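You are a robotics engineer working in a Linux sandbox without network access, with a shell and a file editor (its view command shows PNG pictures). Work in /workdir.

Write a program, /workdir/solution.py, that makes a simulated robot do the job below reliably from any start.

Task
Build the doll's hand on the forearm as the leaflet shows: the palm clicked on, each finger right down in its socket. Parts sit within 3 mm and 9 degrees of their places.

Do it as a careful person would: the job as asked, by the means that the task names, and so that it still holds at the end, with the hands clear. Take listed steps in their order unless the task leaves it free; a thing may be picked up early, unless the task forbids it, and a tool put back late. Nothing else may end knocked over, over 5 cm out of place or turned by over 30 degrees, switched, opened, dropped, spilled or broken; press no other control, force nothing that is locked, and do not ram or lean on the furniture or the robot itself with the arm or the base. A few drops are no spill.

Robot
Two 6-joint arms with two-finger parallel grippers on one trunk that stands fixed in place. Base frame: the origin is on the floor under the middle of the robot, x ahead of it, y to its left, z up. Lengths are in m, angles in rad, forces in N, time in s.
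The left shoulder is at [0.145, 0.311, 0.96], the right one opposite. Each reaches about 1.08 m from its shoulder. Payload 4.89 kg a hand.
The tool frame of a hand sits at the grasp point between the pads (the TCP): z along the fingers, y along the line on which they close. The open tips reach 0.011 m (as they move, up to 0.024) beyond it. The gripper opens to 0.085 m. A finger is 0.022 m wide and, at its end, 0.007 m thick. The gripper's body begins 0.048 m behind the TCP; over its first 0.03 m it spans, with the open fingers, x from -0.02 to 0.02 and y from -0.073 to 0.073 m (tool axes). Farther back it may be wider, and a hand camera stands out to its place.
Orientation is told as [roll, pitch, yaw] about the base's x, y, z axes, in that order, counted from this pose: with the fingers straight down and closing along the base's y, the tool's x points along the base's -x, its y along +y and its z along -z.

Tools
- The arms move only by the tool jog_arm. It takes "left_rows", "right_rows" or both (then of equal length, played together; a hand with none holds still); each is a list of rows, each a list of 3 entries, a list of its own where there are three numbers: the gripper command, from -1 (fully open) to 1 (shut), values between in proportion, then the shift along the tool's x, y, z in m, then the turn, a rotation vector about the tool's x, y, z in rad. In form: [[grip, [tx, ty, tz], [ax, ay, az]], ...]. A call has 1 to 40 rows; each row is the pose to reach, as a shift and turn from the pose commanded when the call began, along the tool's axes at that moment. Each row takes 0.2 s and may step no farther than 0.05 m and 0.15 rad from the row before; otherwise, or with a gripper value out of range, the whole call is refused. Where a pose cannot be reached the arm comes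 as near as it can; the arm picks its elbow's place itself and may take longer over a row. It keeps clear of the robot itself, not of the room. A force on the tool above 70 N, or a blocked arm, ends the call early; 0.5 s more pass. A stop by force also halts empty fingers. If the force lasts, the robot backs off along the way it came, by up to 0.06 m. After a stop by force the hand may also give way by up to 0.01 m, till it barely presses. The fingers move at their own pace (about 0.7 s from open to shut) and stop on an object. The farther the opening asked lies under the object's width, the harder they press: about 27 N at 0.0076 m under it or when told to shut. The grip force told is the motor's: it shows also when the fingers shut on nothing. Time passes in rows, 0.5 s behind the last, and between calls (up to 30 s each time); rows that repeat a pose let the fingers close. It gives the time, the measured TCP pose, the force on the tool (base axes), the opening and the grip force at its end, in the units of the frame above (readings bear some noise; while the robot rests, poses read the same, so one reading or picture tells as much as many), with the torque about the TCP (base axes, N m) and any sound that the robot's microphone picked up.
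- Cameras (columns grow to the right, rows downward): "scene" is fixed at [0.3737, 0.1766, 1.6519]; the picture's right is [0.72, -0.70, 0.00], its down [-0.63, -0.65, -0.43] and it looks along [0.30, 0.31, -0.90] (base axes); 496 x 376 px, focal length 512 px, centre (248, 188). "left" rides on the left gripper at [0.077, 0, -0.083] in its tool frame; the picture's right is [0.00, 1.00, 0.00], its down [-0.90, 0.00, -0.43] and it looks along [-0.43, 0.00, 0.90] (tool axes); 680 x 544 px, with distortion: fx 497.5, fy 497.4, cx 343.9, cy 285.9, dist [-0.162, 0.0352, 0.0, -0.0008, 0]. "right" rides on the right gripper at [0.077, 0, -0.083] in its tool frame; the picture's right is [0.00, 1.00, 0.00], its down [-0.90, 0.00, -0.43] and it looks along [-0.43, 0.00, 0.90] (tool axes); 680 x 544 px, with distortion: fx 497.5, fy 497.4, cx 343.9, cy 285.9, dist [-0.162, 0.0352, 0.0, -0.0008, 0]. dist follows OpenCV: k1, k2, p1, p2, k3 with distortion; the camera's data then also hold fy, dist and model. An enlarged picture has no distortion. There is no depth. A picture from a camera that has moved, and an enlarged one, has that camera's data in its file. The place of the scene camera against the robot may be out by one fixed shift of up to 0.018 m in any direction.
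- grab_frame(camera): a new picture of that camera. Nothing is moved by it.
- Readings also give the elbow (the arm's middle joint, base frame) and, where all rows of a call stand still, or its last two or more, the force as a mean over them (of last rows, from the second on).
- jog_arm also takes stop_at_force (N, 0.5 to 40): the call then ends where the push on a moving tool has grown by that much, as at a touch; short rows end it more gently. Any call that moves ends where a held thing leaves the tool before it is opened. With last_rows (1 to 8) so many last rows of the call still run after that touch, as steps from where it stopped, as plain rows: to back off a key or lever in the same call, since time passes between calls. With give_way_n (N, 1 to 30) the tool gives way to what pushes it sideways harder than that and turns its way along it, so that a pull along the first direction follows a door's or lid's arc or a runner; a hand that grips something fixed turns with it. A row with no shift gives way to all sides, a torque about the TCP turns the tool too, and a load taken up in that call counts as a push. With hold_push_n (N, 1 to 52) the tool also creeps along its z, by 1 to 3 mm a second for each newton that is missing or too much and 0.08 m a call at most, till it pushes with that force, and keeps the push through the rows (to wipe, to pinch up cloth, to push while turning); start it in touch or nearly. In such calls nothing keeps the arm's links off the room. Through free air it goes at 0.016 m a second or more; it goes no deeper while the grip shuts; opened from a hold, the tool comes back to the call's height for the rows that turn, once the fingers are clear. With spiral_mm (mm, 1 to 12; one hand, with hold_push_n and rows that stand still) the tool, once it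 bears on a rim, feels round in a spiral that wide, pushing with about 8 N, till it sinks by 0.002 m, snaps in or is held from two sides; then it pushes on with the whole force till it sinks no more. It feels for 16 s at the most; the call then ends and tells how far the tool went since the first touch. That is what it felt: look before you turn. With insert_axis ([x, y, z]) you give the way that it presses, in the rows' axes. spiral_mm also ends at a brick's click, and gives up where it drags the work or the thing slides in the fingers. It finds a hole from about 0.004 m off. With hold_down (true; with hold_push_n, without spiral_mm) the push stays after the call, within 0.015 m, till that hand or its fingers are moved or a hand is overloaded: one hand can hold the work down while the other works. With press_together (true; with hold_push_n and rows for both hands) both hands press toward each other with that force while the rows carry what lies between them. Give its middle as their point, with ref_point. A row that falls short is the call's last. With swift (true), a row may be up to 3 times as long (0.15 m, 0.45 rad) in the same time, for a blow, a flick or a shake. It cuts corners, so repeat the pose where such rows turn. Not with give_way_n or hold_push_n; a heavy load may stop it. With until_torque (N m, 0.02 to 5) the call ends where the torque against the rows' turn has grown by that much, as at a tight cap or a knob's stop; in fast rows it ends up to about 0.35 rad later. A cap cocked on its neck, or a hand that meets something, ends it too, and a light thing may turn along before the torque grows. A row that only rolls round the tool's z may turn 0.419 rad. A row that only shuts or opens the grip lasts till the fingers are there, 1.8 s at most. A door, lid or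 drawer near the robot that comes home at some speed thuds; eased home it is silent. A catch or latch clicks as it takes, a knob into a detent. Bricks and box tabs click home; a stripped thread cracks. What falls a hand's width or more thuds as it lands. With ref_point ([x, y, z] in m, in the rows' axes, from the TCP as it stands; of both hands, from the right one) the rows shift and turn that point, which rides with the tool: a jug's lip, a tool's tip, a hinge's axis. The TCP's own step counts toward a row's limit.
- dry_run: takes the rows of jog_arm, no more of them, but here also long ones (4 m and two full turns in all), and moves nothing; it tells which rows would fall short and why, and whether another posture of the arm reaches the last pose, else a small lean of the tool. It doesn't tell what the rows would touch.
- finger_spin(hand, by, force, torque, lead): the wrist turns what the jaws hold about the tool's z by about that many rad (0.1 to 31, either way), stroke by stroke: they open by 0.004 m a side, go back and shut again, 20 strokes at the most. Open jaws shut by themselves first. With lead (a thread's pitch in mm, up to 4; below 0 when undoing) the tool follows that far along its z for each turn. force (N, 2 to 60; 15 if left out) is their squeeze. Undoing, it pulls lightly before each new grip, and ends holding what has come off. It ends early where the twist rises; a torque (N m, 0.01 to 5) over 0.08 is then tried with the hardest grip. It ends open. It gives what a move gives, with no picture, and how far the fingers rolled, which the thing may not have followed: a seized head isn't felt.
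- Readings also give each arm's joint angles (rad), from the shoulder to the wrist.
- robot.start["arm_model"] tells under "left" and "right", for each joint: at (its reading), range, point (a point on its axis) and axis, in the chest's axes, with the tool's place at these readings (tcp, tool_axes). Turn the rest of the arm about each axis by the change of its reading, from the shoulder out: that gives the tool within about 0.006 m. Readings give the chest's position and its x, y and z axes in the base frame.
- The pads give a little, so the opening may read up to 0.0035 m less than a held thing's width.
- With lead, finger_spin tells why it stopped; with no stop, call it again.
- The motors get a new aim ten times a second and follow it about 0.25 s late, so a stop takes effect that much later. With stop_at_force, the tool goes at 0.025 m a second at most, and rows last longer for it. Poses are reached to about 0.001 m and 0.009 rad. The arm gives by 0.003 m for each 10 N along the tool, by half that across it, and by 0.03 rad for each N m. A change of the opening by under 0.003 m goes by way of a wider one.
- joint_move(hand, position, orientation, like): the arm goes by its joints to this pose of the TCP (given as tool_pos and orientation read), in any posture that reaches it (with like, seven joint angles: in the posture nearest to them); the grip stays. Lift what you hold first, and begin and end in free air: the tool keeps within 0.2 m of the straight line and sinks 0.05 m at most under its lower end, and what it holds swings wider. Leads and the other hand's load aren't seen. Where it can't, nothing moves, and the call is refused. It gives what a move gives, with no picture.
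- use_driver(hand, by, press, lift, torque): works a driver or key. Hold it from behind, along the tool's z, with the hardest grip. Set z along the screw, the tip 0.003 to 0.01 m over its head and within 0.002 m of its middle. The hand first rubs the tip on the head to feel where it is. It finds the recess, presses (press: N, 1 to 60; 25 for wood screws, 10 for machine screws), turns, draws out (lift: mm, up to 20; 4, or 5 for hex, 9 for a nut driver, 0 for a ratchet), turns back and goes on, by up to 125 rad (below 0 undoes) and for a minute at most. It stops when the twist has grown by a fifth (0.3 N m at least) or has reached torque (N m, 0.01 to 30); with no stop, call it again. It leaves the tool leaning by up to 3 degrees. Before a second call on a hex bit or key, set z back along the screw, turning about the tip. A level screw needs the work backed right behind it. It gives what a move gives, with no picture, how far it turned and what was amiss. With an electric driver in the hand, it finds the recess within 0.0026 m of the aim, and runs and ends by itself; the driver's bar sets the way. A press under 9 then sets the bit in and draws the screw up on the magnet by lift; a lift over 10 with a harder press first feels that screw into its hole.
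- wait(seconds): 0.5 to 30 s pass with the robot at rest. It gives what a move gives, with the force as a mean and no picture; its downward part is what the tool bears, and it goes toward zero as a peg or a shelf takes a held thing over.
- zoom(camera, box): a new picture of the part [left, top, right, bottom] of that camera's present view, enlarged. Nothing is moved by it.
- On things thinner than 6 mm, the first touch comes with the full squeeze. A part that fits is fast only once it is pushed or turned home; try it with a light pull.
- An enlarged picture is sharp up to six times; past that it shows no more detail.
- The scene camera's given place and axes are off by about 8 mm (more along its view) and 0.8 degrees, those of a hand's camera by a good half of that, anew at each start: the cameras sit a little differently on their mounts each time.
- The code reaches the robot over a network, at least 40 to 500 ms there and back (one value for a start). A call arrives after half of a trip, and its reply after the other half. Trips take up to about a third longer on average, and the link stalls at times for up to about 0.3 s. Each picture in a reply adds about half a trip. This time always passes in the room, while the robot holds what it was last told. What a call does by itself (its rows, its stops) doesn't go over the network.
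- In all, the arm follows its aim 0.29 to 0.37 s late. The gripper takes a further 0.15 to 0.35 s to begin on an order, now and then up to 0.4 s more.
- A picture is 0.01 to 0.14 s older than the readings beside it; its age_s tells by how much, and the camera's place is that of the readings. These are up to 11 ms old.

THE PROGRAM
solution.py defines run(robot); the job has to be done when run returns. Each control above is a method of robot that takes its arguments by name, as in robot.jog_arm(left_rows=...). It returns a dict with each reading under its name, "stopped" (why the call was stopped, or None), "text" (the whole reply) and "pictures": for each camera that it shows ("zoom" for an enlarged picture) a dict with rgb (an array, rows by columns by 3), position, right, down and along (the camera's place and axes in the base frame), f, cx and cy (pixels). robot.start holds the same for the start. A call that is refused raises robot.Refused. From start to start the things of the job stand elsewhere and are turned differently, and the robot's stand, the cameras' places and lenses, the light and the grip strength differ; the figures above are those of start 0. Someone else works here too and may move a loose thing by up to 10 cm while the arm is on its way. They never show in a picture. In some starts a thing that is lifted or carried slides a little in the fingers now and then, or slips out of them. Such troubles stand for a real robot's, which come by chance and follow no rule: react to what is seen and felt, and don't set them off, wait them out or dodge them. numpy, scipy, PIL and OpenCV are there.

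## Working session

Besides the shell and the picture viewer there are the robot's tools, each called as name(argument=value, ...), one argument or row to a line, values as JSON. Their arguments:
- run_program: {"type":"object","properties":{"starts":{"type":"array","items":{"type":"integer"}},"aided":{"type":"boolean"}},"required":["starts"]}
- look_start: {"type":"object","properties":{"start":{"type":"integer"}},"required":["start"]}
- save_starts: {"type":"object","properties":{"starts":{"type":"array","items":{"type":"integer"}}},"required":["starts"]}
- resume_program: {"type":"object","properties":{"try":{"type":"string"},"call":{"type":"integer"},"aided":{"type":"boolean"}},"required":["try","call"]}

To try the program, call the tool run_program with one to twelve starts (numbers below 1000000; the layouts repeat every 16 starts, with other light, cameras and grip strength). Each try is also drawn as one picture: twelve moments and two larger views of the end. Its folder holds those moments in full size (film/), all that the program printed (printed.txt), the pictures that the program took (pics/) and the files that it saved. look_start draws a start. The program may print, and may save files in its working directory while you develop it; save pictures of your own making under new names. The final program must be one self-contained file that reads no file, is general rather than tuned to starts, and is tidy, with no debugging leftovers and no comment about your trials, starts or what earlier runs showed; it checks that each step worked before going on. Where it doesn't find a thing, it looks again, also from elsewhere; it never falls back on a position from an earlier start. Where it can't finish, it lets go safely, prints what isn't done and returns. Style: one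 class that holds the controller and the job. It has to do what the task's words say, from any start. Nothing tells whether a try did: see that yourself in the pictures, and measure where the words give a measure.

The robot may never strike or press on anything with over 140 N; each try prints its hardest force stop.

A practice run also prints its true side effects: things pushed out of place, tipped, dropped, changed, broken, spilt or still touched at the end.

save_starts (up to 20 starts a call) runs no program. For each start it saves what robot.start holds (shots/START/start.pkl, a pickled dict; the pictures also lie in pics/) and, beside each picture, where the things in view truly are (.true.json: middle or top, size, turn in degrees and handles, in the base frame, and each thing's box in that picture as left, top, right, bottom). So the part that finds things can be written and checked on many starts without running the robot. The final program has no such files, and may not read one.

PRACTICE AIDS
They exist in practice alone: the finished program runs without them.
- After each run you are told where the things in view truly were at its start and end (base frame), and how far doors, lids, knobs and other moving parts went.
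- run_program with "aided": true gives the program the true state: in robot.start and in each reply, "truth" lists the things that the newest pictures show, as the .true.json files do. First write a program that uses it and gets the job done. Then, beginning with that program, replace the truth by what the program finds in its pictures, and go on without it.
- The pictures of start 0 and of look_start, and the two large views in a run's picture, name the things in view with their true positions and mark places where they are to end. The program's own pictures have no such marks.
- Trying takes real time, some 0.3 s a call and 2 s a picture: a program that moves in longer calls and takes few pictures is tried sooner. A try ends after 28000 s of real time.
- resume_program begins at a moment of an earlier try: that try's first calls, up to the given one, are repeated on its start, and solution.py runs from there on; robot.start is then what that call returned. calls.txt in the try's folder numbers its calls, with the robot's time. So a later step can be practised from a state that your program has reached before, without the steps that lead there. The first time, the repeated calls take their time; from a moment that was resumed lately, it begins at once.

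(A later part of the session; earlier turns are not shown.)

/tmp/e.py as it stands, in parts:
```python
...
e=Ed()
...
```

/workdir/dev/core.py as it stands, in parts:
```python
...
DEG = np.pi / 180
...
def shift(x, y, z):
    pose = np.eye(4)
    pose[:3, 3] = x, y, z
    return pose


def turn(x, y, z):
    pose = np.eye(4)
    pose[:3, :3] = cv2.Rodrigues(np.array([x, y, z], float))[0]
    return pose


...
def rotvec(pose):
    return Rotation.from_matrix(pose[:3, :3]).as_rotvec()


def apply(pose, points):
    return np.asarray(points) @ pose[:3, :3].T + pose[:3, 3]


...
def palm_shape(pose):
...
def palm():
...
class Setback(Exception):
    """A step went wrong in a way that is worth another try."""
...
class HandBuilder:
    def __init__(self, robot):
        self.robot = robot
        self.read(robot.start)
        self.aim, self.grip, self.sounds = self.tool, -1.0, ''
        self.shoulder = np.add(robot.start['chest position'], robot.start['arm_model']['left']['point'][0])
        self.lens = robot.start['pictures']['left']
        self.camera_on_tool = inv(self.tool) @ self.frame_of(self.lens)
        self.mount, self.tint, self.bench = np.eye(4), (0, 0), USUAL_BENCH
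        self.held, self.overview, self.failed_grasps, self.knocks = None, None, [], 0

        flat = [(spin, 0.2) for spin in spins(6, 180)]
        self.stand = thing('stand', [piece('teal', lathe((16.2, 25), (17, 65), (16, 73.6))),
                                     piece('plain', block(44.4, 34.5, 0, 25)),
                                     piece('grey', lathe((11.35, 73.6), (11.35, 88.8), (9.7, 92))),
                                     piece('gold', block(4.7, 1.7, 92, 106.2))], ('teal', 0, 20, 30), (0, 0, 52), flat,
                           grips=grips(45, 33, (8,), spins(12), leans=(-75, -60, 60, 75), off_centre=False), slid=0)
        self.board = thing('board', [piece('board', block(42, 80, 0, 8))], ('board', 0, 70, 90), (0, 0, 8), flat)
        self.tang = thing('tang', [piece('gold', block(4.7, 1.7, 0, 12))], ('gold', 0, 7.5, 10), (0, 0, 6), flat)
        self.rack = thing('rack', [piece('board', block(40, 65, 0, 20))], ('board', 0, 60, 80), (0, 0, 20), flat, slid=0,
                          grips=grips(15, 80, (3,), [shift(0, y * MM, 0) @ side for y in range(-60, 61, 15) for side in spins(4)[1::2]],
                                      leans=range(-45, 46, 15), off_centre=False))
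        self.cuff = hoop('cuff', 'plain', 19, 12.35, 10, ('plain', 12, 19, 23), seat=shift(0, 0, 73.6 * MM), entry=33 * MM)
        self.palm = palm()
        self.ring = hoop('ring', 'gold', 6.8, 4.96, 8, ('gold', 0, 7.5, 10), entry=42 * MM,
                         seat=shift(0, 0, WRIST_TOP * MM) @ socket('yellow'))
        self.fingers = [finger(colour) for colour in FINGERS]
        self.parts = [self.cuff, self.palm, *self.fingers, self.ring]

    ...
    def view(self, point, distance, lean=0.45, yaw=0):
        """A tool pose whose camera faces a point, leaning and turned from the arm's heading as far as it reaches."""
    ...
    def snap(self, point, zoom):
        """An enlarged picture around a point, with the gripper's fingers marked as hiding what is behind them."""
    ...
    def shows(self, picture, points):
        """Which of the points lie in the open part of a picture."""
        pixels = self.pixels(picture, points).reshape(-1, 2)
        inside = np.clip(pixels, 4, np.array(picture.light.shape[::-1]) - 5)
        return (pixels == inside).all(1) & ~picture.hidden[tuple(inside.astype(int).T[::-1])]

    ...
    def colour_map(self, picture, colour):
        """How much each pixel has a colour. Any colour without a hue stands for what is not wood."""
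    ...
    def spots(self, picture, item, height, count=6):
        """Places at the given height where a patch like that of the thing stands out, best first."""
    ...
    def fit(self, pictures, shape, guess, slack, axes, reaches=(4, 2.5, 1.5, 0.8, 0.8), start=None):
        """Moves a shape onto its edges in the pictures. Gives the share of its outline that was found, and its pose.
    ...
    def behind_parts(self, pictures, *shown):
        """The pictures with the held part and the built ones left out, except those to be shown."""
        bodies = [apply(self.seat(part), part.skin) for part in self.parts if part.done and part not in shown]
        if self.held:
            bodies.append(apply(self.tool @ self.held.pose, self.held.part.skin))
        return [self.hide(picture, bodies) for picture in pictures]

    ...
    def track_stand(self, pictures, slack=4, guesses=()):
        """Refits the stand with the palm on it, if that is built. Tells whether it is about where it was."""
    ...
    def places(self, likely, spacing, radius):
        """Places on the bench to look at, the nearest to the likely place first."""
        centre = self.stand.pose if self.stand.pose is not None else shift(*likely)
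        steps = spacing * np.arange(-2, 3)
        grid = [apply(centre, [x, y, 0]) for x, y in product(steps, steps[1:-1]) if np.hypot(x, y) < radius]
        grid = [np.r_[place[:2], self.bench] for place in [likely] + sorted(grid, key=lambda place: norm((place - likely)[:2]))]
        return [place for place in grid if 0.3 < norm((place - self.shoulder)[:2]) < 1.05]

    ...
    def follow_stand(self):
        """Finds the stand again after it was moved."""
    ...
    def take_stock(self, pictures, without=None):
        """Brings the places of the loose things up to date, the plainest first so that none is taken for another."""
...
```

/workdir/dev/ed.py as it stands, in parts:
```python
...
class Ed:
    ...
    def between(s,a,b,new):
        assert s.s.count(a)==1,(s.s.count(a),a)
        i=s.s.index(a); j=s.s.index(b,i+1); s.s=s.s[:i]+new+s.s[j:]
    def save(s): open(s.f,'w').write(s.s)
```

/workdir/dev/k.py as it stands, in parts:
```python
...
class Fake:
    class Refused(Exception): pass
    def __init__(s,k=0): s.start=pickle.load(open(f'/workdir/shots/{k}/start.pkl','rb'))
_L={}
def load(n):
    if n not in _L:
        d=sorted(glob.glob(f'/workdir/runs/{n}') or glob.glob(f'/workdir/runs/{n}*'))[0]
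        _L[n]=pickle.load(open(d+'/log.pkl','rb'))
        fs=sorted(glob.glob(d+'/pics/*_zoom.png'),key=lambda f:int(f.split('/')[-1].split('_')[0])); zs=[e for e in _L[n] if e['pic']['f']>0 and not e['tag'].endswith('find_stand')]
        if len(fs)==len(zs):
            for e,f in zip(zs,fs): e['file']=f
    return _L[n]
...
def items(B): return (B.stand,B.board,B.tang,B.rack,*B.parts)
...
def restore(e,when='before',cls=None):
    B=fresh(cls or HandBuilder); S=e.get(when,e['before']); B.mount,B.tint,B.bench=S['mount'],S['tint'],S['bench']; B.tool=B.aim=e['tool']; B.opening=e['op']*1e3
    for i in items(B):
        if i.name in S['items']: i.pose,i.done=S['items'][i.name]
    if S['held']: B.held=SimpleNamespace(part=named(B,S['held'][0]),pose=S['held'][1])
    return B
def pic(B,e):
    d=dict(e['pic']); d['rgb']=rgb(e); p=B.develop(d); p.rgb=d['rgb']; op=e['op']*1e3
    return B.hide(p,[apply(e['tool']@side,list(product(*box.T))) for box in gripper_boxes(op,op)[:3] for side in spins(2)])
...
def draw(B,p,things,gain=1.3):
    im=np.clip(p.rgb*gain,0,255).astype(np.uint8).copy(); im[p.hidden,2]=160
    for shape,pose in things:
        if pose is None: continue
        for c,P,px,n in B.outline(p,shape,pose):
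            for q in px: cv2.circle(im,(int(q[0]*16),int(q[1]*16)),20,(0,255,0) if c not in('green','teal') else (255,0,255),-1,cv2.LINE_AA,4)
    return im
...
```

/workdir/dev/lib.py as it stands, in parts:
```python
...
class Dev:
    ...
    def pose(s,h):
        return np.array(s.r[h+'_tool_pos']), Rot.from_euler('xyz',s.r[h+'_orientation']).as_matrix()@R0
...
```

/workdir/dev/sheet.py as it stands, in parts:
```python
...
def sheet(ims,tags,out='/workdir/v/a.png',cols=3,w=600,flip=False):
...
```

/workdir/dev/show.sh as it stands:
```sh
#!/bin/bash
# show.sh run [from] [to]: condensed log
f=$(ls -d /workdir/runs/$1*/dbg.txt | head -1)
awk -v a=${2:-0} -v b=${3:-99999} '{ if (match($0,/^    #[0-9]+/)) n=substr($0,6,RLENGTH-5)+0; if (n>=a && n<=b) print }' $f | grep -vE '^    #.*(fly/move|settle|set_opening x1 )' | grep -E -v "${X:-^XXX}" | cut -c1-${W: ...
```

View /workdir/v/a.png

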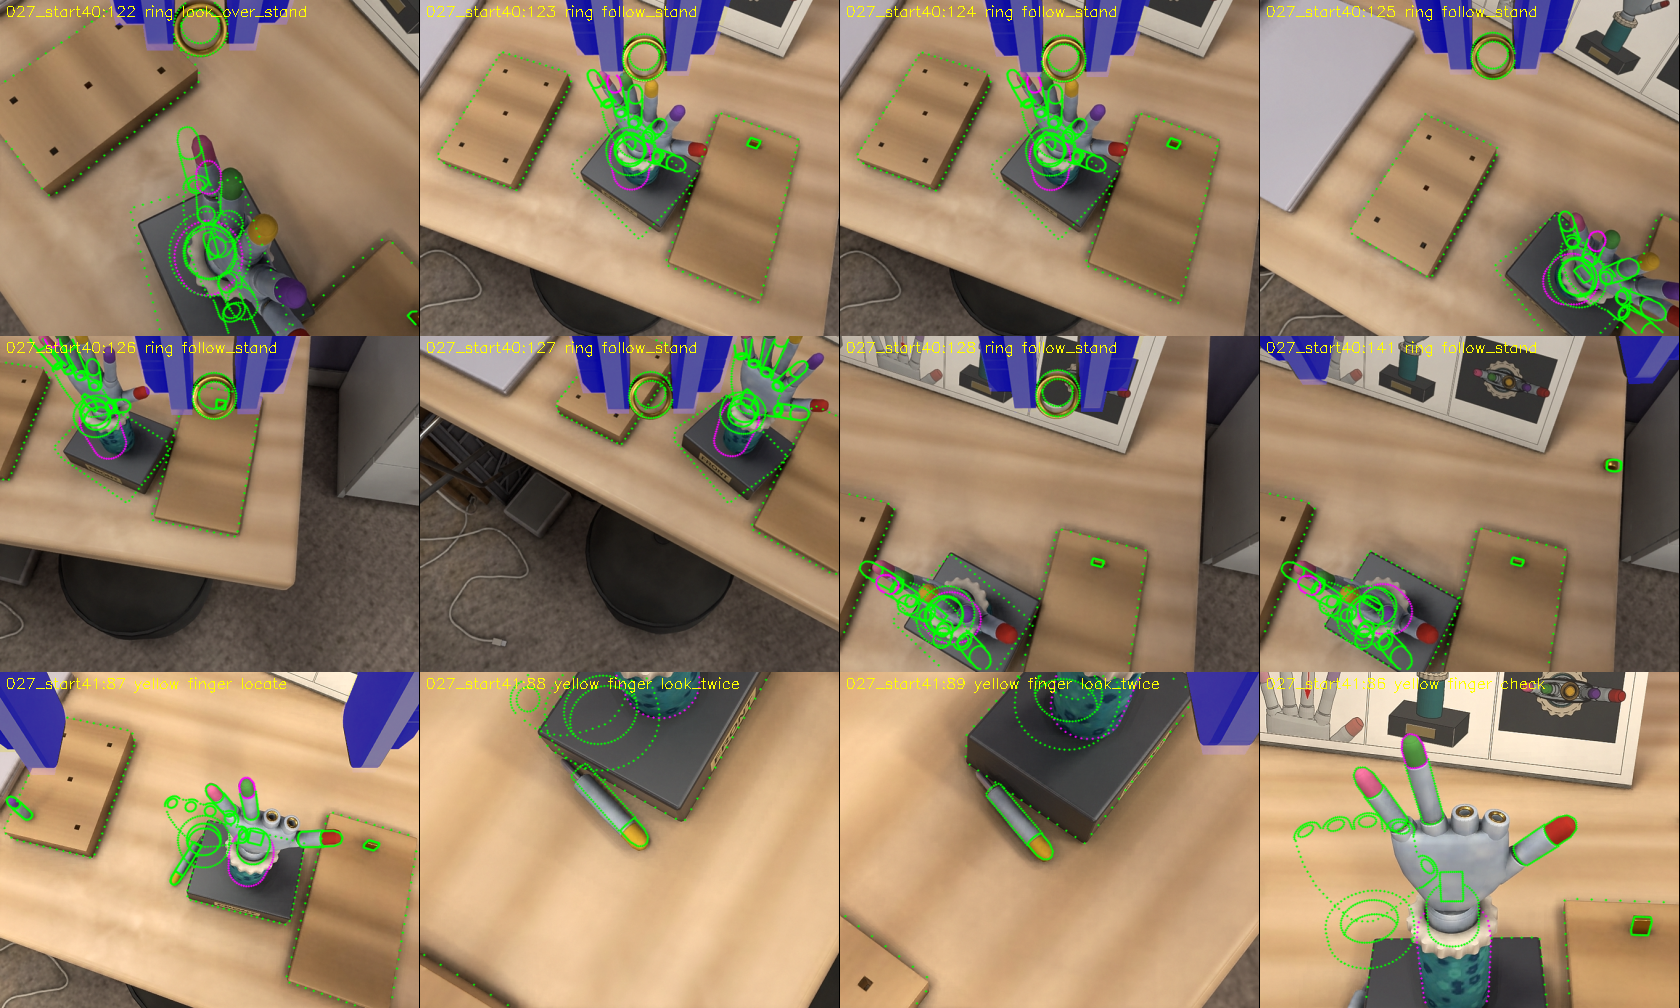

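```bash
cd /workdir/dev; cat > t6.py <<'E'
import json,glob,pickle,numpy as np
from k import *
for k in range(16):
    T={}
    for f in glob.glob(f'/workdir/shots/{k}/pics/*.true.json')+glob.glob(f'/workdir/shots/{k}/*.true.json'):
        d=json.load(open(f))
        for t in (d if isinstance(d,list) else d.get('things',[])): T[t['name']]=t
    if k==0: print(T.keys(), [t for n,t in T.items() if 'leaflet' in n])
    s=T.get('forearm stand'); l=T.get('hand leaflet')
    st=pickle.load(open(f'/workdir/shots/{k}/start.pkl','rb'))
    sh=np.add(st['chest position'], st['arm_model']['left']['point'][0])
    if s and l: print(k,'shoulder',sh,'stand',s['centre'],s['yaw'],'leaflet',np.subtract(l['centre'],s['centre']),l['yaw'],l['size'],l.get('tilt'))
    else: print(k,sh,s and s['centre'])
E
python3 t6.py; W=200 X='set_opening' ./show.sh 027_start36 185 215 | grep -v '^        ' | head -50; cat x_drag.py | head -40
```

```text
dict_keys(['forearm stand', 'lace cuff', 'purple-tipped finger', 'pink-tipped finger', 'red-tipped thumb', 'yellow-tipped finger', 'green-tipped finger', 'gold ring', 'doll palm', 'finger rack', 'small parts board']) []
0 [0.06 0.42 0.96] [0.681, 0.385, 0.783]
1 [0.06 0.42 0.96] [0.621, 0.335, 0.783]
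2 [0.06 0.42 0.96] [0.662, 0.373, 0.783]
3 [0.06 0.42 0.96] [0.627, 0.423, 0.783]
4 [0.06 0.42 0.96] [0.663, 0.391, 0.783]
5 [0.06 0.42 0.96] [0.634, 0.415, 0.783]
6 [0.06 0.42 0.96] [0.656, 0.37, 0.783]
7 [0.06 0.42 0.96] [0.598, 0.381, 0.783]
8 [0.06 0.42 0.96] [0.604, 0.39, 0.783]
9 [0.06 0.42 0.96] [0.656, 0.389, 0.783]
10 [0.06 0.42 0.96] [0.664, 0.376, 0.783]
11 [0.06 0.42 0.96] [0.825, 0.206, 0.783]
12 [0.06 0.42 0.96] [0.627, 0.337, 0.783]
13 [0.06 0.42 0.96] [0.65, 0.373, 0.783]
14 [0.06 0.42 0.96] [0.657, 0.376, 0.783]
15 [0.06 0.42 0.96] [0.844, 0.199, 0.783]
    #185 t=448 grasp/fly/creep/move x21 at [774.9 385.1 782.9] rpy [   0.   45. -108.] err [ 0.7 -0.1  2.9] [-2.  7.  1.] F [-0.1, -1.0, 0.5] op 0.0181 {'stop_at_force': 6}  
    #186 t=448 PIC[52] grasp
    #187 t=449 grasp/creep/move x3 at [776.4 385.6 780.5] rpy [   0.   45. -108.] err [ 0.   1.7 -4.4] [-4.  1. -1.] F [-1.0, 0.4, 0.1] op 0.0181 {'stop_at_force': 6}  
    #188 t=452 grasp/creep/move x7 at [779.5 385.2 794.2] rpy [   1.   45. -107.] err [ 10.1   4.8 -43.7] [-18.   4.  -3.] F [-0.2, 1.3, -0.6] op 0.0181 {'stop_at_force': 6} stopped in row 3 (le
    #189 t=452 grasp/creep/move x1 at [776.5 385.4 781.4] rpy [   1.   45. -107.] err [ 0.5  0.2 -0.7] [-1.  3. -4.] F [0.0, -0.1, -0.2] op 0.0181   
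  SETBACK something is in the way
    #192 t=461 PIC[53] recover/follow_stand
  track_stand [0.4s] True q 0.14 [0.8 0.2 1.2] tilt 0 yaw -119 (true 0 -121 age 0)
  follow_stand [0.5s] [0.8 0.2 1.2] tilt 0 yaw -119 (true 0 -121 age 0)
===== pink finger
    #194 t=464 PIC[54] locate/inspect/look_twice
    #196 t=466 PIC[55] locate/inspect/look_twice
  take_stock [0.0s] 
  inspect [0.9s] pink finger [ 0.1 -0.2  0.8] tilt 90 yaw -107 (true 90 -18 age 0)
  plan [1.6s] lie None awk False leeway 0.002 run 0.04 cost 7.8 opening 17.7 in part [21.3  0.  43.3] z [-0.71, 0.0, -0.71] take [ -3.5 -13.4  43.4  70.8] put [  0.1  10.2  26.7 -90.3]
    #200 t=482 grasp/fly/creep/move x21 at [773.8 381.1 784.4] rpy [ -1. -45.  73.] err [ 1.  -0.1 -1. ] [ 8.  5. -1.] F [-0.4, 0.6, 0.0] op 0.0181 {'stop_at_force': 6}  
    #201 t=482 PIC[56] grasp
    #202 t=484 grasp/creep/move x4 at [777.1 386.6 782.8] rpy [ -1. -45.  73.] err [-3.4 -2.2 -4.3] [11. -6. -8.] F [-0.2, 0.3, 0.5] op 0.0181 {'stop_at_force': 6}  
    #203 t=486 grasp/creep/move x7 at [778.8 383.  794.4] rpy [ -2. -45.  73.] err [ -9.6  -4.9 -44.6] [27. -3. -6.] F [0.6, 0.1, -0.5] op 0.0181 {'stop_at_force': 6} stopped in row 3 (left hand
    #204 t=487 grasp/creep/move x1 at [777.4 386.4 783.2] rpy [ -1. -45.  73.] err [-0.2 -0.4 -0.3] [ 0.  5. -0.] F [-0.1, 0.6, 0.5] op 0.0181   
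  SETBACK something is in the way
    #207 t=494 PIC[57] recover/follow_stand
  track_stand [0.5s] True q 0.14 [ 0.6 -0.4  1.2] tilt 0 yaw -119 (true 0 -121 age 0)
  follow_stand [0.6s] [ 0.6 -0.4  1.2] tilt 0 yaw -119 (true 0 -121 age 0)
===== pink finger
    #209 t=497 PIC[58] locate/inspect/look_twice
    #211 t=499 PIC[59] locate/inspect/look_twice
  take_stock [0.1s] 
  inspect [1.1s] pink finger [ 0.3 -0.3  0.8] tilt 90 yaw -108 (true 90 -18 age 0)
  plan [2.5s] lie None awk False leeway 0.002 run 0.04 cost 8.6 opening 17.7 in part [-21.   0.  34.] z [1.0, 0.0, -0.0] take [  10.4    0.    -0.  -118. ] put [  0.5 -69.5  27.6  20.7]
    #214 t=515 grasp/fly/creep/move x19 at [784.  418.6 795. ] rpy [   0.    0. -107.] err [-0.2 -1.4  0.8] [-3.  0. -1.] F [0.6, -0.4, -0.5] op 0.0181 {'stop_at_force': 6}  
    #215 t=515 PIC[60] grasp


def MAIN(B):
    B.park_right_arm()
    B.get_bearings()
    B.locate(B.fingers[1])
    for slab, push in ((B.rack, 5), (B.rack, 12), (B.board, 8)):
        if slab is B.board:
            B.locate(B.cuff)
        print(slab.name, B.err(slab, slab.pose), B.truth(slab)['size'], B.truth(slab)['centre'])
        way = B.stand.pose[:3, 0] * (-0.02 if slab is B.rack else 0.02)
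        gs = grips(slab.middle[2] / MM, 0, (1e-3,), [shift(x * MM, y * MM, 0) @ s for x in (-25, 0, 25) for y in (-50, -25, 0, 25, 50) for s in spins(4)], leans=[0], off_centre=False)
        ob = np.vstack(B.clouds(slab))
        B.leeway = 2 * MM
        cost, tool, grip = min(((B.effort(slab.pose @ g.pose) + B.crowding(slab.pose @ g.pose, g, ob, np.array([0, 0, 0.04])) + 20 * norm(g.pose[:2, 3]), slab.pose @ g.pose, g) for g in gs), key=first)
        print(cost, grip.pose[:3, 3] * 1e3)
        B.set_opening(0, 1)
        B.fly(tool @ shift(0, 0, -0.04))
        B.creep(tool @ shift(0, 0, -0.003))
        B.jog([B.aim] * 10 + [shift(*way * k / 15) @ B.aim for k in range(1, 16)] + [shift(*way) @ B.aim] * 3, hold_push_n=push)
        print((B.tool - tool)[:3, 3] * 1e3)
        B.let_go(grip)
        B.look_twice(slab.pose[:3, 3], 0.28, 2)
        print(B.truth(slab)['centre'], B.truth(slab)['yaw'])
        for it in (slab, *B.fingers):
            it.pose = None
        B.locate(B.fingers[1])
```

```bash
cd /workdir/dev; cat > t6.py <<'E'
from k import *
import os
seen={}
for d in sorted(glob.glob('/workdir/runs/02[0-7]*')):
    if not os.path.exists(d+'/log.pkl'): continue
    try: L=pickle.load(open(d+'/log.pkl','rb'))
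    except Exception: continue
    k=int(re.search(r'start(\d+)',d)[1])%16
    if not L: continue
    T=L[-1]['T']
    if 'hand leaflet' in T and k not in seen:
        seen[k]=1; l=T['hand leaflet']; s=next(e['T']['forearm stand'] for e in L if 'forearm stand' in e['T'])
        print(k,s['centre'],s['yaw'],np.subtract(l['centre'],s['centre']),l['yaw'],l['size'],l.get('tilt'))
    for n in T:
        if n not in seen: seen[n]=1; print('   ',n,T[n]['centre'],T[n]['size'],T[n]['yaw'])
E
python3 t6.py
```

```text
6 [0.656, 0.37, 0.783] -78.0 [0.29 0.   0.08] -115.0 [0.42, 0.193, 0.265] 0
    forearm stand [0.656, 0.37, 0.783] [0.09, 0.07, 0.107] -78.0
    lace cuff [0.604, 0.211, 0.741] [0.039, 0.039, 0.01] 114.0
    purple-tipped finger [0.65, 0.538, 0.761] [0.008, 0.008, 0.048] -119.0
    pink-tipped finger [0.631, 0.494, 0.758] [0.008, 0.008, 0.042] -90.0
    red-tipped thumb [0.682, 0.498, 0.757] [0.01, 0.01, 0.04] -114.0
    yellow-tipped finger [0.733, 0.502, 0.764] [0.008, 0.008, 0.055] -114.0
    green-tipped finger [0.714, 0.458, 0.762] [0.008, 0.008, 0.05] -113.0
    gold ring [0.659, 0.193, 0.734] [0.014, 0.014, 0.008] 120.0
    doll palm [0.698, 0.24, 0.762] [0.055, 0.018, 0.048] -99.0
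    small parts board [0.643, 0.252, 0.74] [0.084, 0.16, 0.02] -99.0
    finger rack [0.682, 0.498, 0.74] [0.08, 0.13, 0.02] -114.0
    hand leaflet [0.945, 0.372, 0.863] [0.42, 0.193, 0.265] -115.0
    closed laptop [0.762, 0.746, 0.738] [0.23, 0.32, 0.016] -9.0
    photo printer [0.791, 0.84, 0.783] [0.2, 0.16, 0.075] -9.0
0 [0.681, 0.385, 0.783] -113.0 [ 0.3  -0.01  0.08] -101.0 [0.42, 0.193, 0.265] 0
1 [0.621, 0.336, 0.783] -123.0 [0.33 0.03 0.08] -105.0 [0.42, 0.193, 0.265] 0
2 [0.662, 0.373, 0.783] -99.0 [0.34 0.03 0.08] -108.0 [0.42, 0.193, 0.265] 0
3 [0.627, 0.423, 0.783] -100.0 [ 0.31 -0.03  0.08] -98.0 [0.42, 0.193, 0.265] 0
9 [0.656, 0.389, 0.783] -98.0 [ 0.34 -0.01  0.08] -108.0 [0.42, 0.193, 0.265] 0
4 [0.663, 0.391, 0.783] -121.0 [ 0.33 -0.    0.08] -107.0 [0.42, 0.193, 0.265] 0
8 [0.604, 0.39, 0.783] -124.0 [0.33 0.03 0.08] -108.0 [0.42, 0.193, 0.265] 0
12 [0.627, 0.337, 0.783] -99.0 [ 0.32 -0.01  0.08] -90.0 [0.42, 0.193, 0.265] 0
```

```bash
cd /workdir/dev; cat ed.py; cat > f1.py <<'E'
"""follow_stand robustness: perturb the believed stand pose and see whether the first picture recovers it"""
from k import *
import os
rng=np.random.default_rng(int(sys.argv[1]))
E=[]
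for d in sorted(glob.glob('/workdir/runs/02[67]*')):
    n=os.path.basename(d); L=load(n)
    es=[(n,i,e) for i,e in enumerate(L) if e['tag'].endswith('follow_stand') and 'after' in e and abs(e['T']['forearm stand']['at']-e['t'])<1 and not L[i-1]['tag'].endswith('follow_stand')]
    E+=es[::max(1,len(es)//5)]
print(len(E)); bad=0; t0=time.time()
class Stop(Exception): pass
for n,i,e in E:
    B=restore(e,'before'); t=e['T']['forearm stand']
    true=shift(*t['centre'][:2],B.stand.pose[2,3])@turn(0,0,t['yaw']*DEG)
    r=rng.choice([0.01,0.02,0.04,0.08]); a=rng.uniform(0,7); da=rng.uniform(-1,1)*(15 if r<0.03 else 35)
    B.stand.pose=shift(r*np.cos(a),r*np.sin(a),0)@true@turn(0,0,da*DEG)
    p=pic(B,e); cnt=[0]
    def fly(x):
        cnt[0]+=1
        if cnt[0]>1: raise Stop
    B.fly=fly; B.snap=lambda *a:p
    try: B.follow_stand(); ok=True
    except Stop: ok=False
    er=inv(true)@B.stand.pose; d=norm(er[:2,3])*1e3; an=rotvec(er)[2]/DEG
    if not ok or d>2.5 or abs(an)>3:
        bad+=1; print(n,i,'LOST' if not ok else 'WRONG',f'r {r} da {da:.0f} err {d:.1f} {an:.1f}',sum(p.done for p in B.parts))
print('bad',bad,'of',len(E),'%.1f s each'%((time.time()-t0)/len(E)))
E
python3 f1.py 1
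```

```text
import sys
class Ed:
    def __init__(s,f='/workdir/dev/core.py'): s.f=f; s.s=open(f).read()
    def __call__(s,a,b):
        assert s.s.count(a)==1,(s.s.count(a),a)
        s.s=s.s.replace(a,b)
    def between(s,a,b,new):
        assert s.s.count(a)==1,(s.s.count(a),a)
        i=s.s.index(a); j=s.s.index(b,i+1); s.s=s.s[:i]+new+s.s[j:]
    def save(s): open(s.f,'w').write(s.s)
75
026_start33 28 LOST r 0.08 da -6 err 80.0 -6.4 1
026_start33 49 LOST r 0.02 da -14 err 20.0 -14.2 1
026_start34 102 LOST r 0.02 da -7 err 20.0 -7.1 6
026_start34 123 LOST r 0.01 da -0 err 10.0 -0.4 7
026_start34 132 LOST r 0.08 da 32 err 80.0 32.3 7
026_start34 141 LOST r 0.01 da -7 err 10.0 -6.7 7
026_start36 25 LOST r 0.02 da 4 err 20.0 3.7 1
026_start36 64 LOST r 0.04 da 8 err 40.0 7.9 1
026_start36 67 LOST r 0.08 da 2 err 80.0 2.0 1
026_start36 70 LOST r 0.08 da -31 err 80.0 -30.6 1
026_start36 73 LOST r 0.02 da 3 err 20.0 2.8 1
026_start36 76 LOST r 0.04 da 24 err 40.0 23.8 1
026_start36 79 LOST r 0.04 da 18 err 40.0 17.7 1
026_start36 82 LOST r 0.04 da 22 err 40.0 22.4 1
026_start38 93 LOST r 0.04 da 10 err 40.0 10.2 6
026_start38 112 LOST r 0.02 da 10 err 20.0 10.1 7
026_start40 49 LOST r 0.01 da 3 err 10.0 2.7 1
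026_start40 55 LOST r 0.08 da 29 err 80.0 29.3 1
026_start40 67 LOST r 0.01 da 8 err 10.0 8.1 1
026_start41 25 LOST r 0.02 da -10 err 20.0 -10.1 1
027_start33 44 LOST r 0.04 da -17 err 40.0 -16.6 2
027_start33 113 LOST r 0.04 da 26 err 40.0 25.7 6
027_start34 27 LOST r 0.02 da -9 err 20.0 -9.1 1
027_start34 104 LOST r 0.01 da 7 err 10.0 6.8 6
027_start34 128 LOST r 0.04 da -4 err 40.0 -3.6 7
027_start36 41 LOST r 0.02 da -6 err 20.0 -5.6 2
027_start36 117 LOST r 0.08 da 0 err 80.0 0.0 6
027_start40 69 LOST r 0.02 da 8 err 20.0 8.1 4
027_start40 97 LOST r 0.08 da -25 err 80.0 -24.6 6
027_start40 123 LOST r 0.01 da -6 err 10.0 -6.1 7
027_start41 85 LOST r 0.04 da 9 err 40.0 8.8 5
027_start41 96 LOST r 0.02 da 1 err 20.0 0.6 5
027_start41 105 LOST r 0.04 da 31 err 40.0 30.9 5
027_start44 30 LOST r 0.08 da -8 err 80.0 -8.3 1
027_start44 40 LOST r 0.04 da -0 err 40.0 -0.4 1
027_start44 88 LOST r 0.04 da -20 err 40.0 -20.4 3
027_start44 127 LOST r 0.08 da -17 err 80.0 -16.6 6
bad 37 of 75 0.4 s each
```

```bash
cd /workdir/dev; cat > e1.py <<'E'
from ed import Ed
e=Ed()
e("""            guesses = [shift(*(spot - before[:3, 3])[:2], 0) @ before @ turn(0, 0, angle * DEG) for angle in (0, 25, -25, 50, -50)
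                       for spot in self.spots(picture, self.stand, self.bench + self.stand.middle[2])]
            if self.track_stand([picture], 8, guesses):
                return
""","""            spots = self.spots(picture, SimpleNamespace(colour='plain', radii=(0, 45, 58)), self.bench + 0.02, 3)
            guesses = [shift(*(spot - before[:3, 3])[:2] + miss, 0) @ before @ turn(0, 0, angle * DEG) for spot in spots
                       for miss in product((-0.007, 0.007), repeat=2) for angle in range(-60, 61, 15)]
            if self.track_stand([picture]) or self.track_stand([picture], 8, guesses):
                return
""")
e.save()
E
python3 e1.py; python3 f1.py 1
```

```text
75
026_start33 13 WRONG r 0.02 da -11 err 258.4 18.5 0
026_start33 28 LOST r 0.08 da -6 err 80.0 -6.4 1
026_start33 49 LOST r 0.02 da -14 err 20.0 -14.2 1
026_start34 102 LOST r 0.02 da -7 err 20.0 -7.1 6
026_start34 123 LOST r 0.01 da -0 err 10.0 -0.4 7
026_start34 132 LOST r 0.08 da 32 err 80.0 32.3 7
026_start34 141 LOST r 0.01 da -7 err 10.0 -6.7 7
026_start36 25 WRONG r 0.02 da 4 err 259.6 14.0 1
026_start36 64 WRONG r 0.04 da 8 err 260.1 13.6 1
026_start36 67 LOST r 0.08 da 2 err 80.0 2.0 1
026_start36 70 LOST r 0.08 da -31 err 80.0 -30.6 1
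026_start36 73 LOST r 0.02 da 3 err 20.0 2.8 1
026_start36 76 LOST r 0.04 da 24 err 40.0 23.8 1
026_start36 79 LOST r 0.04 da 18 err 40.0 17.7 1
026_start36 82 LOST r 0.04 da 22 err 40.0 22.4 1
026_start38 93 LOST r 0.04 da 10 err 40.0 10.2 6
026_start38 112 LOST r 0.02 da 10 err 20.0 10.1 7
026_start40 49 WRONG r 0.01 da 3 err 278.2 -61.5 1
026_start40 55 LOST r 0.08 da 29 err 80.0 29.3 1
026_start40 61 WRONG r 0.01 da 12 err 278.5 -61.6 1
026_start40 67 LOST r 0.01 da 8 err 10.0 8.1 1
027_start33 13 WRONG r 0.01 da -3 err 258.1 18.2 0
027_start33 113 LOST r 0.04 da 26 err 40.0 25.7 6
027_start34 27 LOST r 0.02 da -9 err 20.0 -9.1 1
027_start34 58 WRONG r 0.01 da -7 err 0.5 3.2 3
027_start34 104 LOST r 0.01 da 7 err 10.0 6.8 6
027_start34 128 LOST r 0.04 da -4 err 40.0 -3.6 7
027_start36 72 WRONG r 0.02 da 9 err 0.9 3.2 3
027_start36 117 LOST r 0.08 da 0 err 80.0 0.0 6
027_start40 97 LOST r 0.08 da -25 err 80.0 -24.6 6
027_start40 123 WRONG r 0.01 da -6 err 237.0 5.1 7
027_start44 30 LOST r 0.08 da -8 err 80.0 -8.3 1
027_start44 40 LOST r 0.04 da -0 err 40.0 -0.4 1
027_start44 127 LOST r 0.08 da -17 err 80.0 -16.6 6
bad 34 of 75 4.0 s each
```

```bash
cd /workdir/dev; cat > f2.py <<'E'
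from k import *
S=[];N=[]
for a in sys.argv[1:]:
    n,i=a.split(':'); e=load(n)[int(i)]; B=restore(e,'before'); t=e['T']['forearm stand']
    true=shift(*t['centre'][:2],B.stand.pose[2,3])@turn(0,0,t['yaw']*DEG); B.stand.pose=true
    p=pic(B,e); ok=B.track_stand([p])
    shape=B.stand.shape[:2]+palm_shape(B.palm.seat) if B.palm.done else B.stand.shape
    q=B.fit(B.behind_parts([p],B.palm),shape,true,(2,2,.02,.01,.01,2),true,np.geomspace(2.5,.7,7))[0]
    S.append(draw(B,B.behind_parts([p],B.palm)[0],[(shape,true)])); N.append(f'{a} {q:.2f}')
    m=B.colour_map(p,'plain'); S.append(np.dstack([m*255]*3).astype(np.uint8)); N.append('')
sheet(S,N,cols=4,w=420,flip=True)
E
python3 f2.py 026_start33:13 026_start33:28 026_start34:102 026_start34:123 026_start36:67 026_start40:67 027_start44:40 027_start40:97
```

```text
(no output)
```

View /workdir/v/a.png

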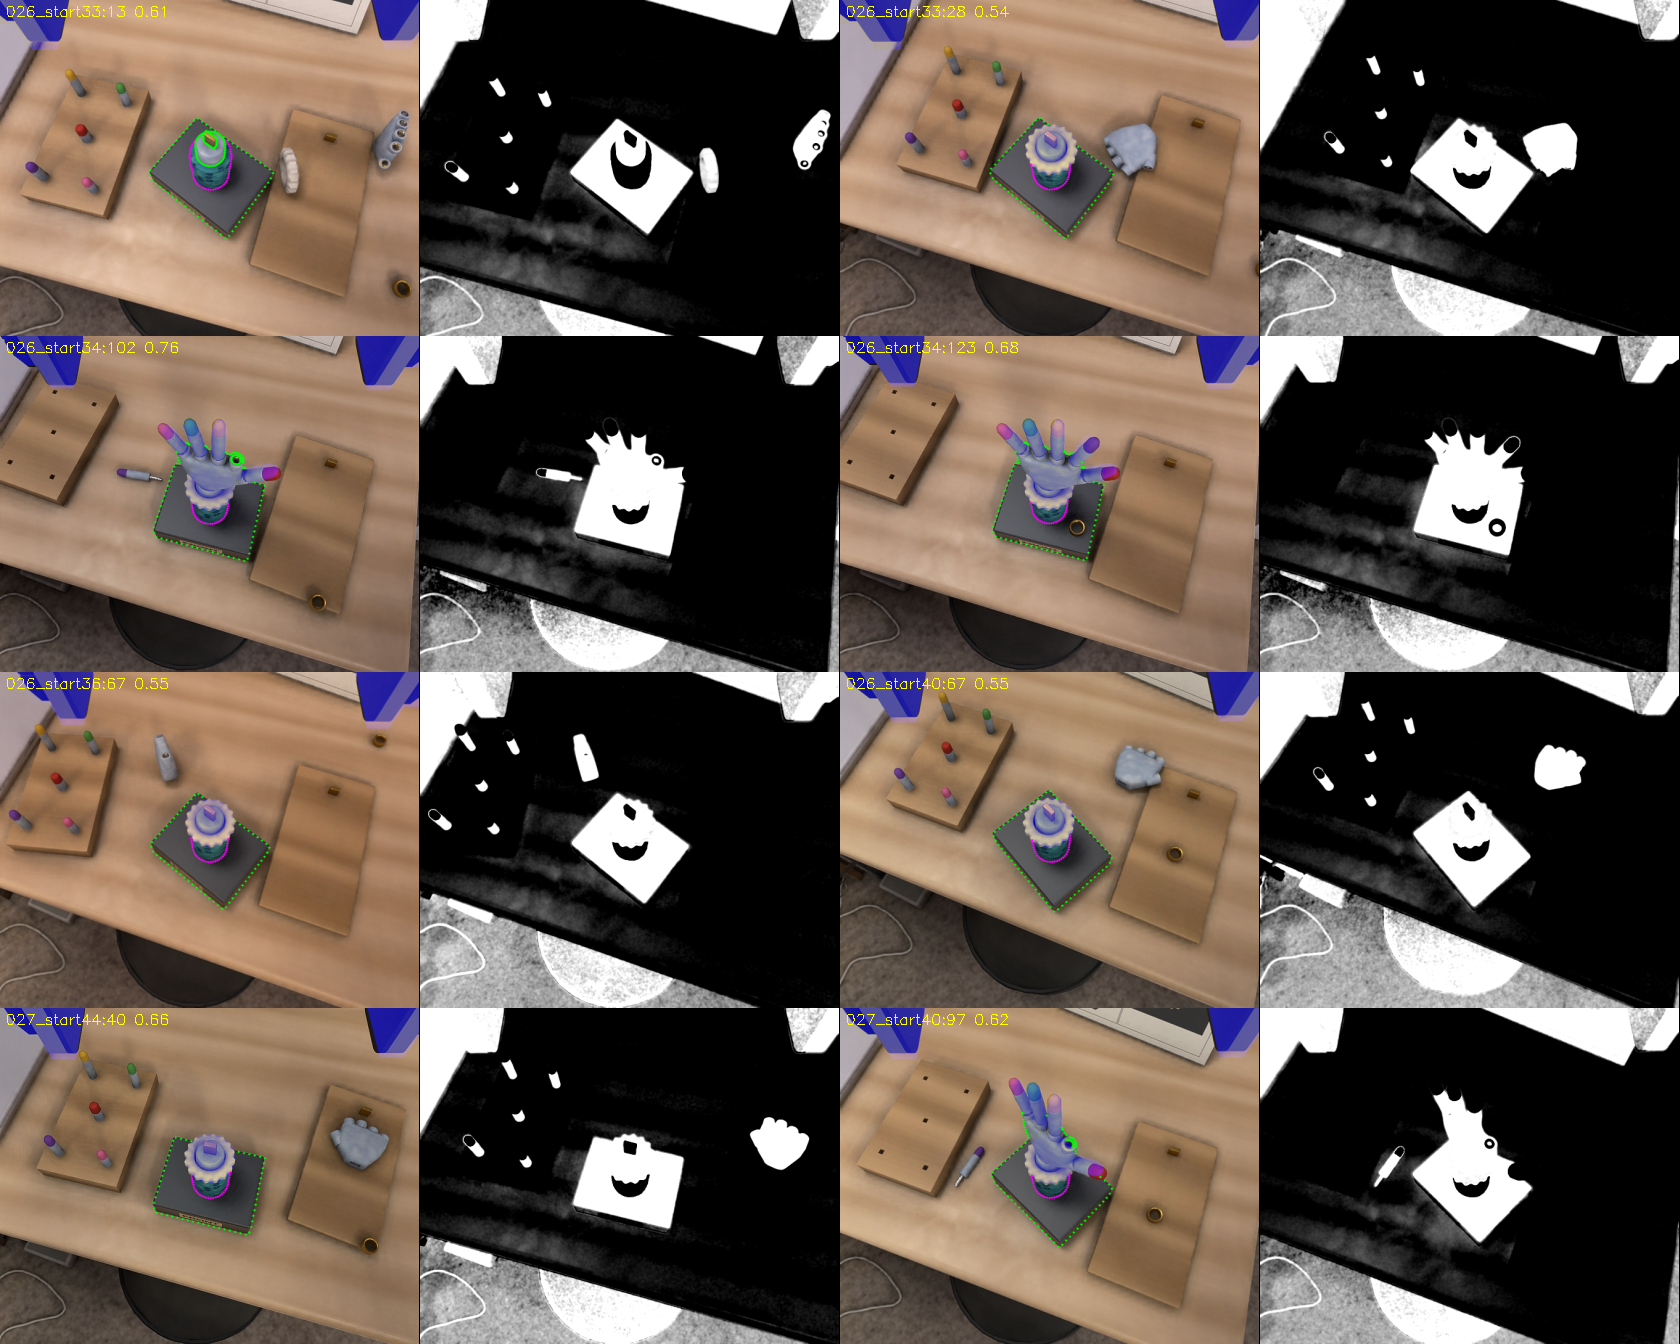

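```bash
cd /workdir/dev; cat > e1.py <<'E'
from ed import Ed
e=Ed()
e.between("    def follow_stand(self):","    def take_stock(",'''    def follow_stand(self):
        """Makes sure of the stand's place. If it was moved, finds it again by the outline of its base."""
        before, base = self.stand.pose, self.stand.shape[1:2]
        for place in self.places(before[:3, 3], 0.12, 0.13):
            self.fly(self.view(place + [0.04, 0, 0.05], 0.36))
            picture = self.snap(place + [0, 0, 0.05], 1.4)
            if self.track_stand([picture]):
                return
            spots = self.spots(picture, SimpleNamespace(colour='plain', radii=(0, 45, 58)), self.bench + 0.02)
            ways = [way for way in ((spot - before[:3, 3]) * [1, 1, 0] for spot in spots) if norm(way) < 0.16]
            guesses = [shift(*way) @ before @ turn(0, 0, angle * DEG) for way in ways for angle in range(-60, 61, 15)]
            fits = [self.fit([picture], base, guess, (15, 15, 0.02, 0.01, 0.01, 15), guess, np.geomspace(25, 1, 8)) for guess in guesses]
            for _, self.stand.pose in sorted(fits, key=first)[:-4:-1]:
                if self.track_stand([picture]):
                    return
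            self.stand.pose = before
        raise Setback('the stand is nowhere to be seen')

''')
e("def track_stand(self, pictures, slack=4, guesses=()):","def track_stand(self, pictures, slack=4):")
e("""        quality, pose = max((self.fit(pictures, shape, guess, slacks, guess, np.geomspace(reach, 0.7, 7))
                             for guess in (self.stand.pose, *guesses) for reach in (2.5, 2 * slack)), key=first)
""","""        quality, pose = max((self.fit(pictures, shape, self.stand.pose, slacks, self.stand.pose, np.geomspace(reach, 0.7, 7))
                             for reach in (2.5, 2 * slack)), key=first)
""")
e.save()
E
python3 e1.py; python3 f1.py 1;  python3 f1.py 2
```

```text
75
026_start34 123 LOST r 0.01 da -0 err 10.0 -0.4 7
026_start34 132 LOST r 0.08 da 32 err 80.0 32.3 7
026_start34 141 WRONG r 0.01 da -7 err 134.3 -0.4 7
026_start36 13 LOST r 0.04 da 33 err 40.0 32.9 0
026_start36 70 WRONG r 0.08 da -31 err 131.8 20.8 1
026_start36 76 LOST r 0.04 da 24 err 40.0 23.8 1
026_start36 82 WRONG r 0.04 da 22 err 132.0 20.9 1
026_start38 112 WRONG r 0.02 da 10 err 124.4 -20.1 7
026_start40 13 LOST r 0.08 da 10 err 80.0 9.8 0
026_start40 23 LOST r 0.02 da 14 err 20.0 13.9 0
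026_start40 31 LOST r 0.08 da 28 err 80.0 27.6 0
026_start41 25 WRONG r 0.02 da -10 err 5.2 -0.8 1
027_start34 27 WRONG r 0.02 da -9 err 4.5 -0.1 1
027_start34 39 WRONG r 0.02 da -8 err 0.7 3.5 2
027_start34 58 WRONG r 0.01 da -7 err 0.5 3.1 3
027_start34 128 LOST r 0.04 da -4 err 40.0 -3.6 7
027_start36 85 WRONG r 0.04 da 29 err 134.0 21.2 4
027_start36 117 WRONG r 0.08 da 0 err 134.3 21.1 6
027_start40 13 LOST r 0.04 da -20 err 40.0 -20.1 0
027_start40 123 LOST r 0.01 da -6 err 10.0 -6.1 7
027_start44 30 WRONG r 0.08 da -8 err 5.8 -0.1 1
027_start44 40 WRONG r 0.04 da -0 err 5.9 0.3 1
bad 22 of 75 0.3 s each
75
026_start34 123 LOST r 0.02 da 12 err 20.0 11.7 7
026_start34 132 WRONG r 0.02 da -5 err 134.7 -0.6 7
026_start34 141 LOST r 0.08 da 14 err 80.0 13.6 7
026_start36 25 WRONG r 0.08 da 13 err 260.0 14.0 1
026_start36 67 WRONG r 0.02 da 3 err 131.1 21.2 1
026_start36 70 WRONG r 0.02 da -2 err 131.8 20.9 1
026_start36 73 LOST r 0.02 da 10 err 20.0 9.9 1
026_start36 76 LOST r 0.08 da 13 err 80.0 13.5 1
026_start36 79 WRONG r 0.04 da -20 err 131.6 21.1 1
026_start36 82 WRONG r 0.02 da -14 err 132.1 21.0 1
026_start38 37 WRONG r 0.04 da -8 err 215.2 -37.3 2
026_start38 112 LOST r 0.01 da -14 err 10.0 -14.4 7
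026_start40 23 LOST r 0.08 da 8 err 80.0 8.4 0
026_start41 25 WRONG r 0.01 da 10 err 5.2 -0.6 1
026_start41 30 WRONG r 0.02 da -13 err 5.9 0.2 1
027_start34 27 WRONG r 0.02 da -9 err 4.4 -0.0 1
027_start34 39 WRONG r 0.08 da 19 err 0.7 3.5 2
027_start34 58 WRONG r 0.04 da -3 err 0.5 3.1 3
027_start34 128 LOST r 0.01 da -2 err 10.0 -1.6 7
027_start36 41 WRONG r 0.08 da -7 err 259.7 14.1 2
027_start36 85 WRONG r 0.04 da -22 err 134.0 21.2 4
027_start36 117 WRONG r 0.04 da -15 err 134.3 21.1 6
027_start40 123 LOST r 0.01 da 4 err 10.0 4.2 7
027_start44 30 WRONG r 0.02 da 14 err 5.8 -0.1 1
bad 24 of 75 0.3 s each
```

```bash
cd /workdir/dev; cat > e1.py <<'E'
from ed import Ed
e=Ed()
e.between("    def follow_stand(self):","    def take_stock(",'''    def follow_stand(self):
        """Finds the stand, which may have been moved, by the outline of its base."""
        before, base = self.stand.pose, self.stand.shape[1]
        for place in self.places(before[:3, 3], 0.12, 0.13):
            self.fly(self.view(place + [0.04, 0, 0.05], 0.36))
            picture = self.snap(place + [0, 0, 0.05], 1.4)
            spots = self.spots(picture, SimpleNamespace(colour='plain', radii=(0, 52, 60)), self.bench + 0.02)
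            ways = [way for way in np.subtract([before[:3, 3], *spots], before[:3, 3]) * [1, 1, 0] if norm(way) < 0.16]
            guesses = [shift(*way) @ before @ turn(0, 0, angle * DEG) for way in ways for angle in range(-60, 61, 15)]
            fits = [self.fit([picture], [base], guess, (15, 15, 0.02, 0.01, 0.01, 15), guess, np.geomspace(25, 1, 8)) for guess in guesses]
            poses = [pose for _, pose in sorted(fits, key=first) if self.shows(picture, apply(pose, base.points)).mean() > 0.7]
            for self.stand.pose in poses[:-4:-1] + [before]:
                if self.track_stand([picture]):
                    return
        raise Setback('the stand is nowhere to be seen')

''')
e.save()
E
python3 e1.py; python3 f1.py 1;  python3 f1.py 2
```

```text
75
026_start34 123 LOST r 0.01 da -0 err 10.0 -0.4 7
026_start34 132 LOST r 0.08 da 32 err 80.0 32.3 7
026_start34 141 LOST r 0.01 da -7 err 10.0 -6.7 7
026_start38 112 LOST r 0.02 da 10 err 20.0 10.1 7
026_start41 25 WRONG r 0.02 da -10 err 5.2 -0.8 1
026_start41 30 WRONG r 0.01 da -5 err 5.9 0.2 1
027_start34 27 WRONG r 0.02 da -9 err 4.5 -0.1 1
027_start34 39 WRONG r 0.02 da -8 err 0.7 3.5 2
027_start34 58 WRONG r 0.01 da -7 err 0.5 3.0 3
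027_start34 128 LOST r 0.04 da -4 err 40.0 -3.6 7
027_start40 123 LOST r 0.01 da -6 err 10.0 -6.1 7
027_start44 30 WRONG r 0.08 da -8 err 5.8 -0.1 1
027_start44 40 WRONG r 0.04 da -0 err 5.9 0.3 1
bad 13 of 75 0.3 s each
75
026_start34 123 LOST r 0.02 da 12 err 20.0 11.7 7
026_start34 132 LOST r 0.02 da -5 err 20.0 -5.5 7
026_start34 141 LOST r 0.08 da 14 err 80.0 13.6 7
026_start38 112 LOST r 0.01 da -14 err 10.0 -14.4 7
026_start41 25 WRONG r 0.01 da 10 err 5.2 -0.8 1
026_start41 30 WRONG r 0.02 da -13 err 5.9 0.2 1
027_start34 27 WRONG r 0.02 da -9 err 4.5 -0.1 1
027_start34 39 WRONG r 0.08 da 19 err 0.6 3.5 2
027_start34 58 WRONG r 0.04 da -3 err 0.5 3.1 3
027_start34 128 LOST r 0.01 da -2 err 10.0 -1.6 7
027_start36 117 WRONG r 0.04 da -15 err 0.7 3.0 6
027_start40 123 LOST r 0.01 da 4 err 10.0 4.2 7
027_start44 30 WRONG r 0.02 da 14 err 5.8 0.0 1
027_start44 40 WRONG r 0.01 da 5 err 5.9 0.3 1
bad 14 of 75 0.3 s each
```

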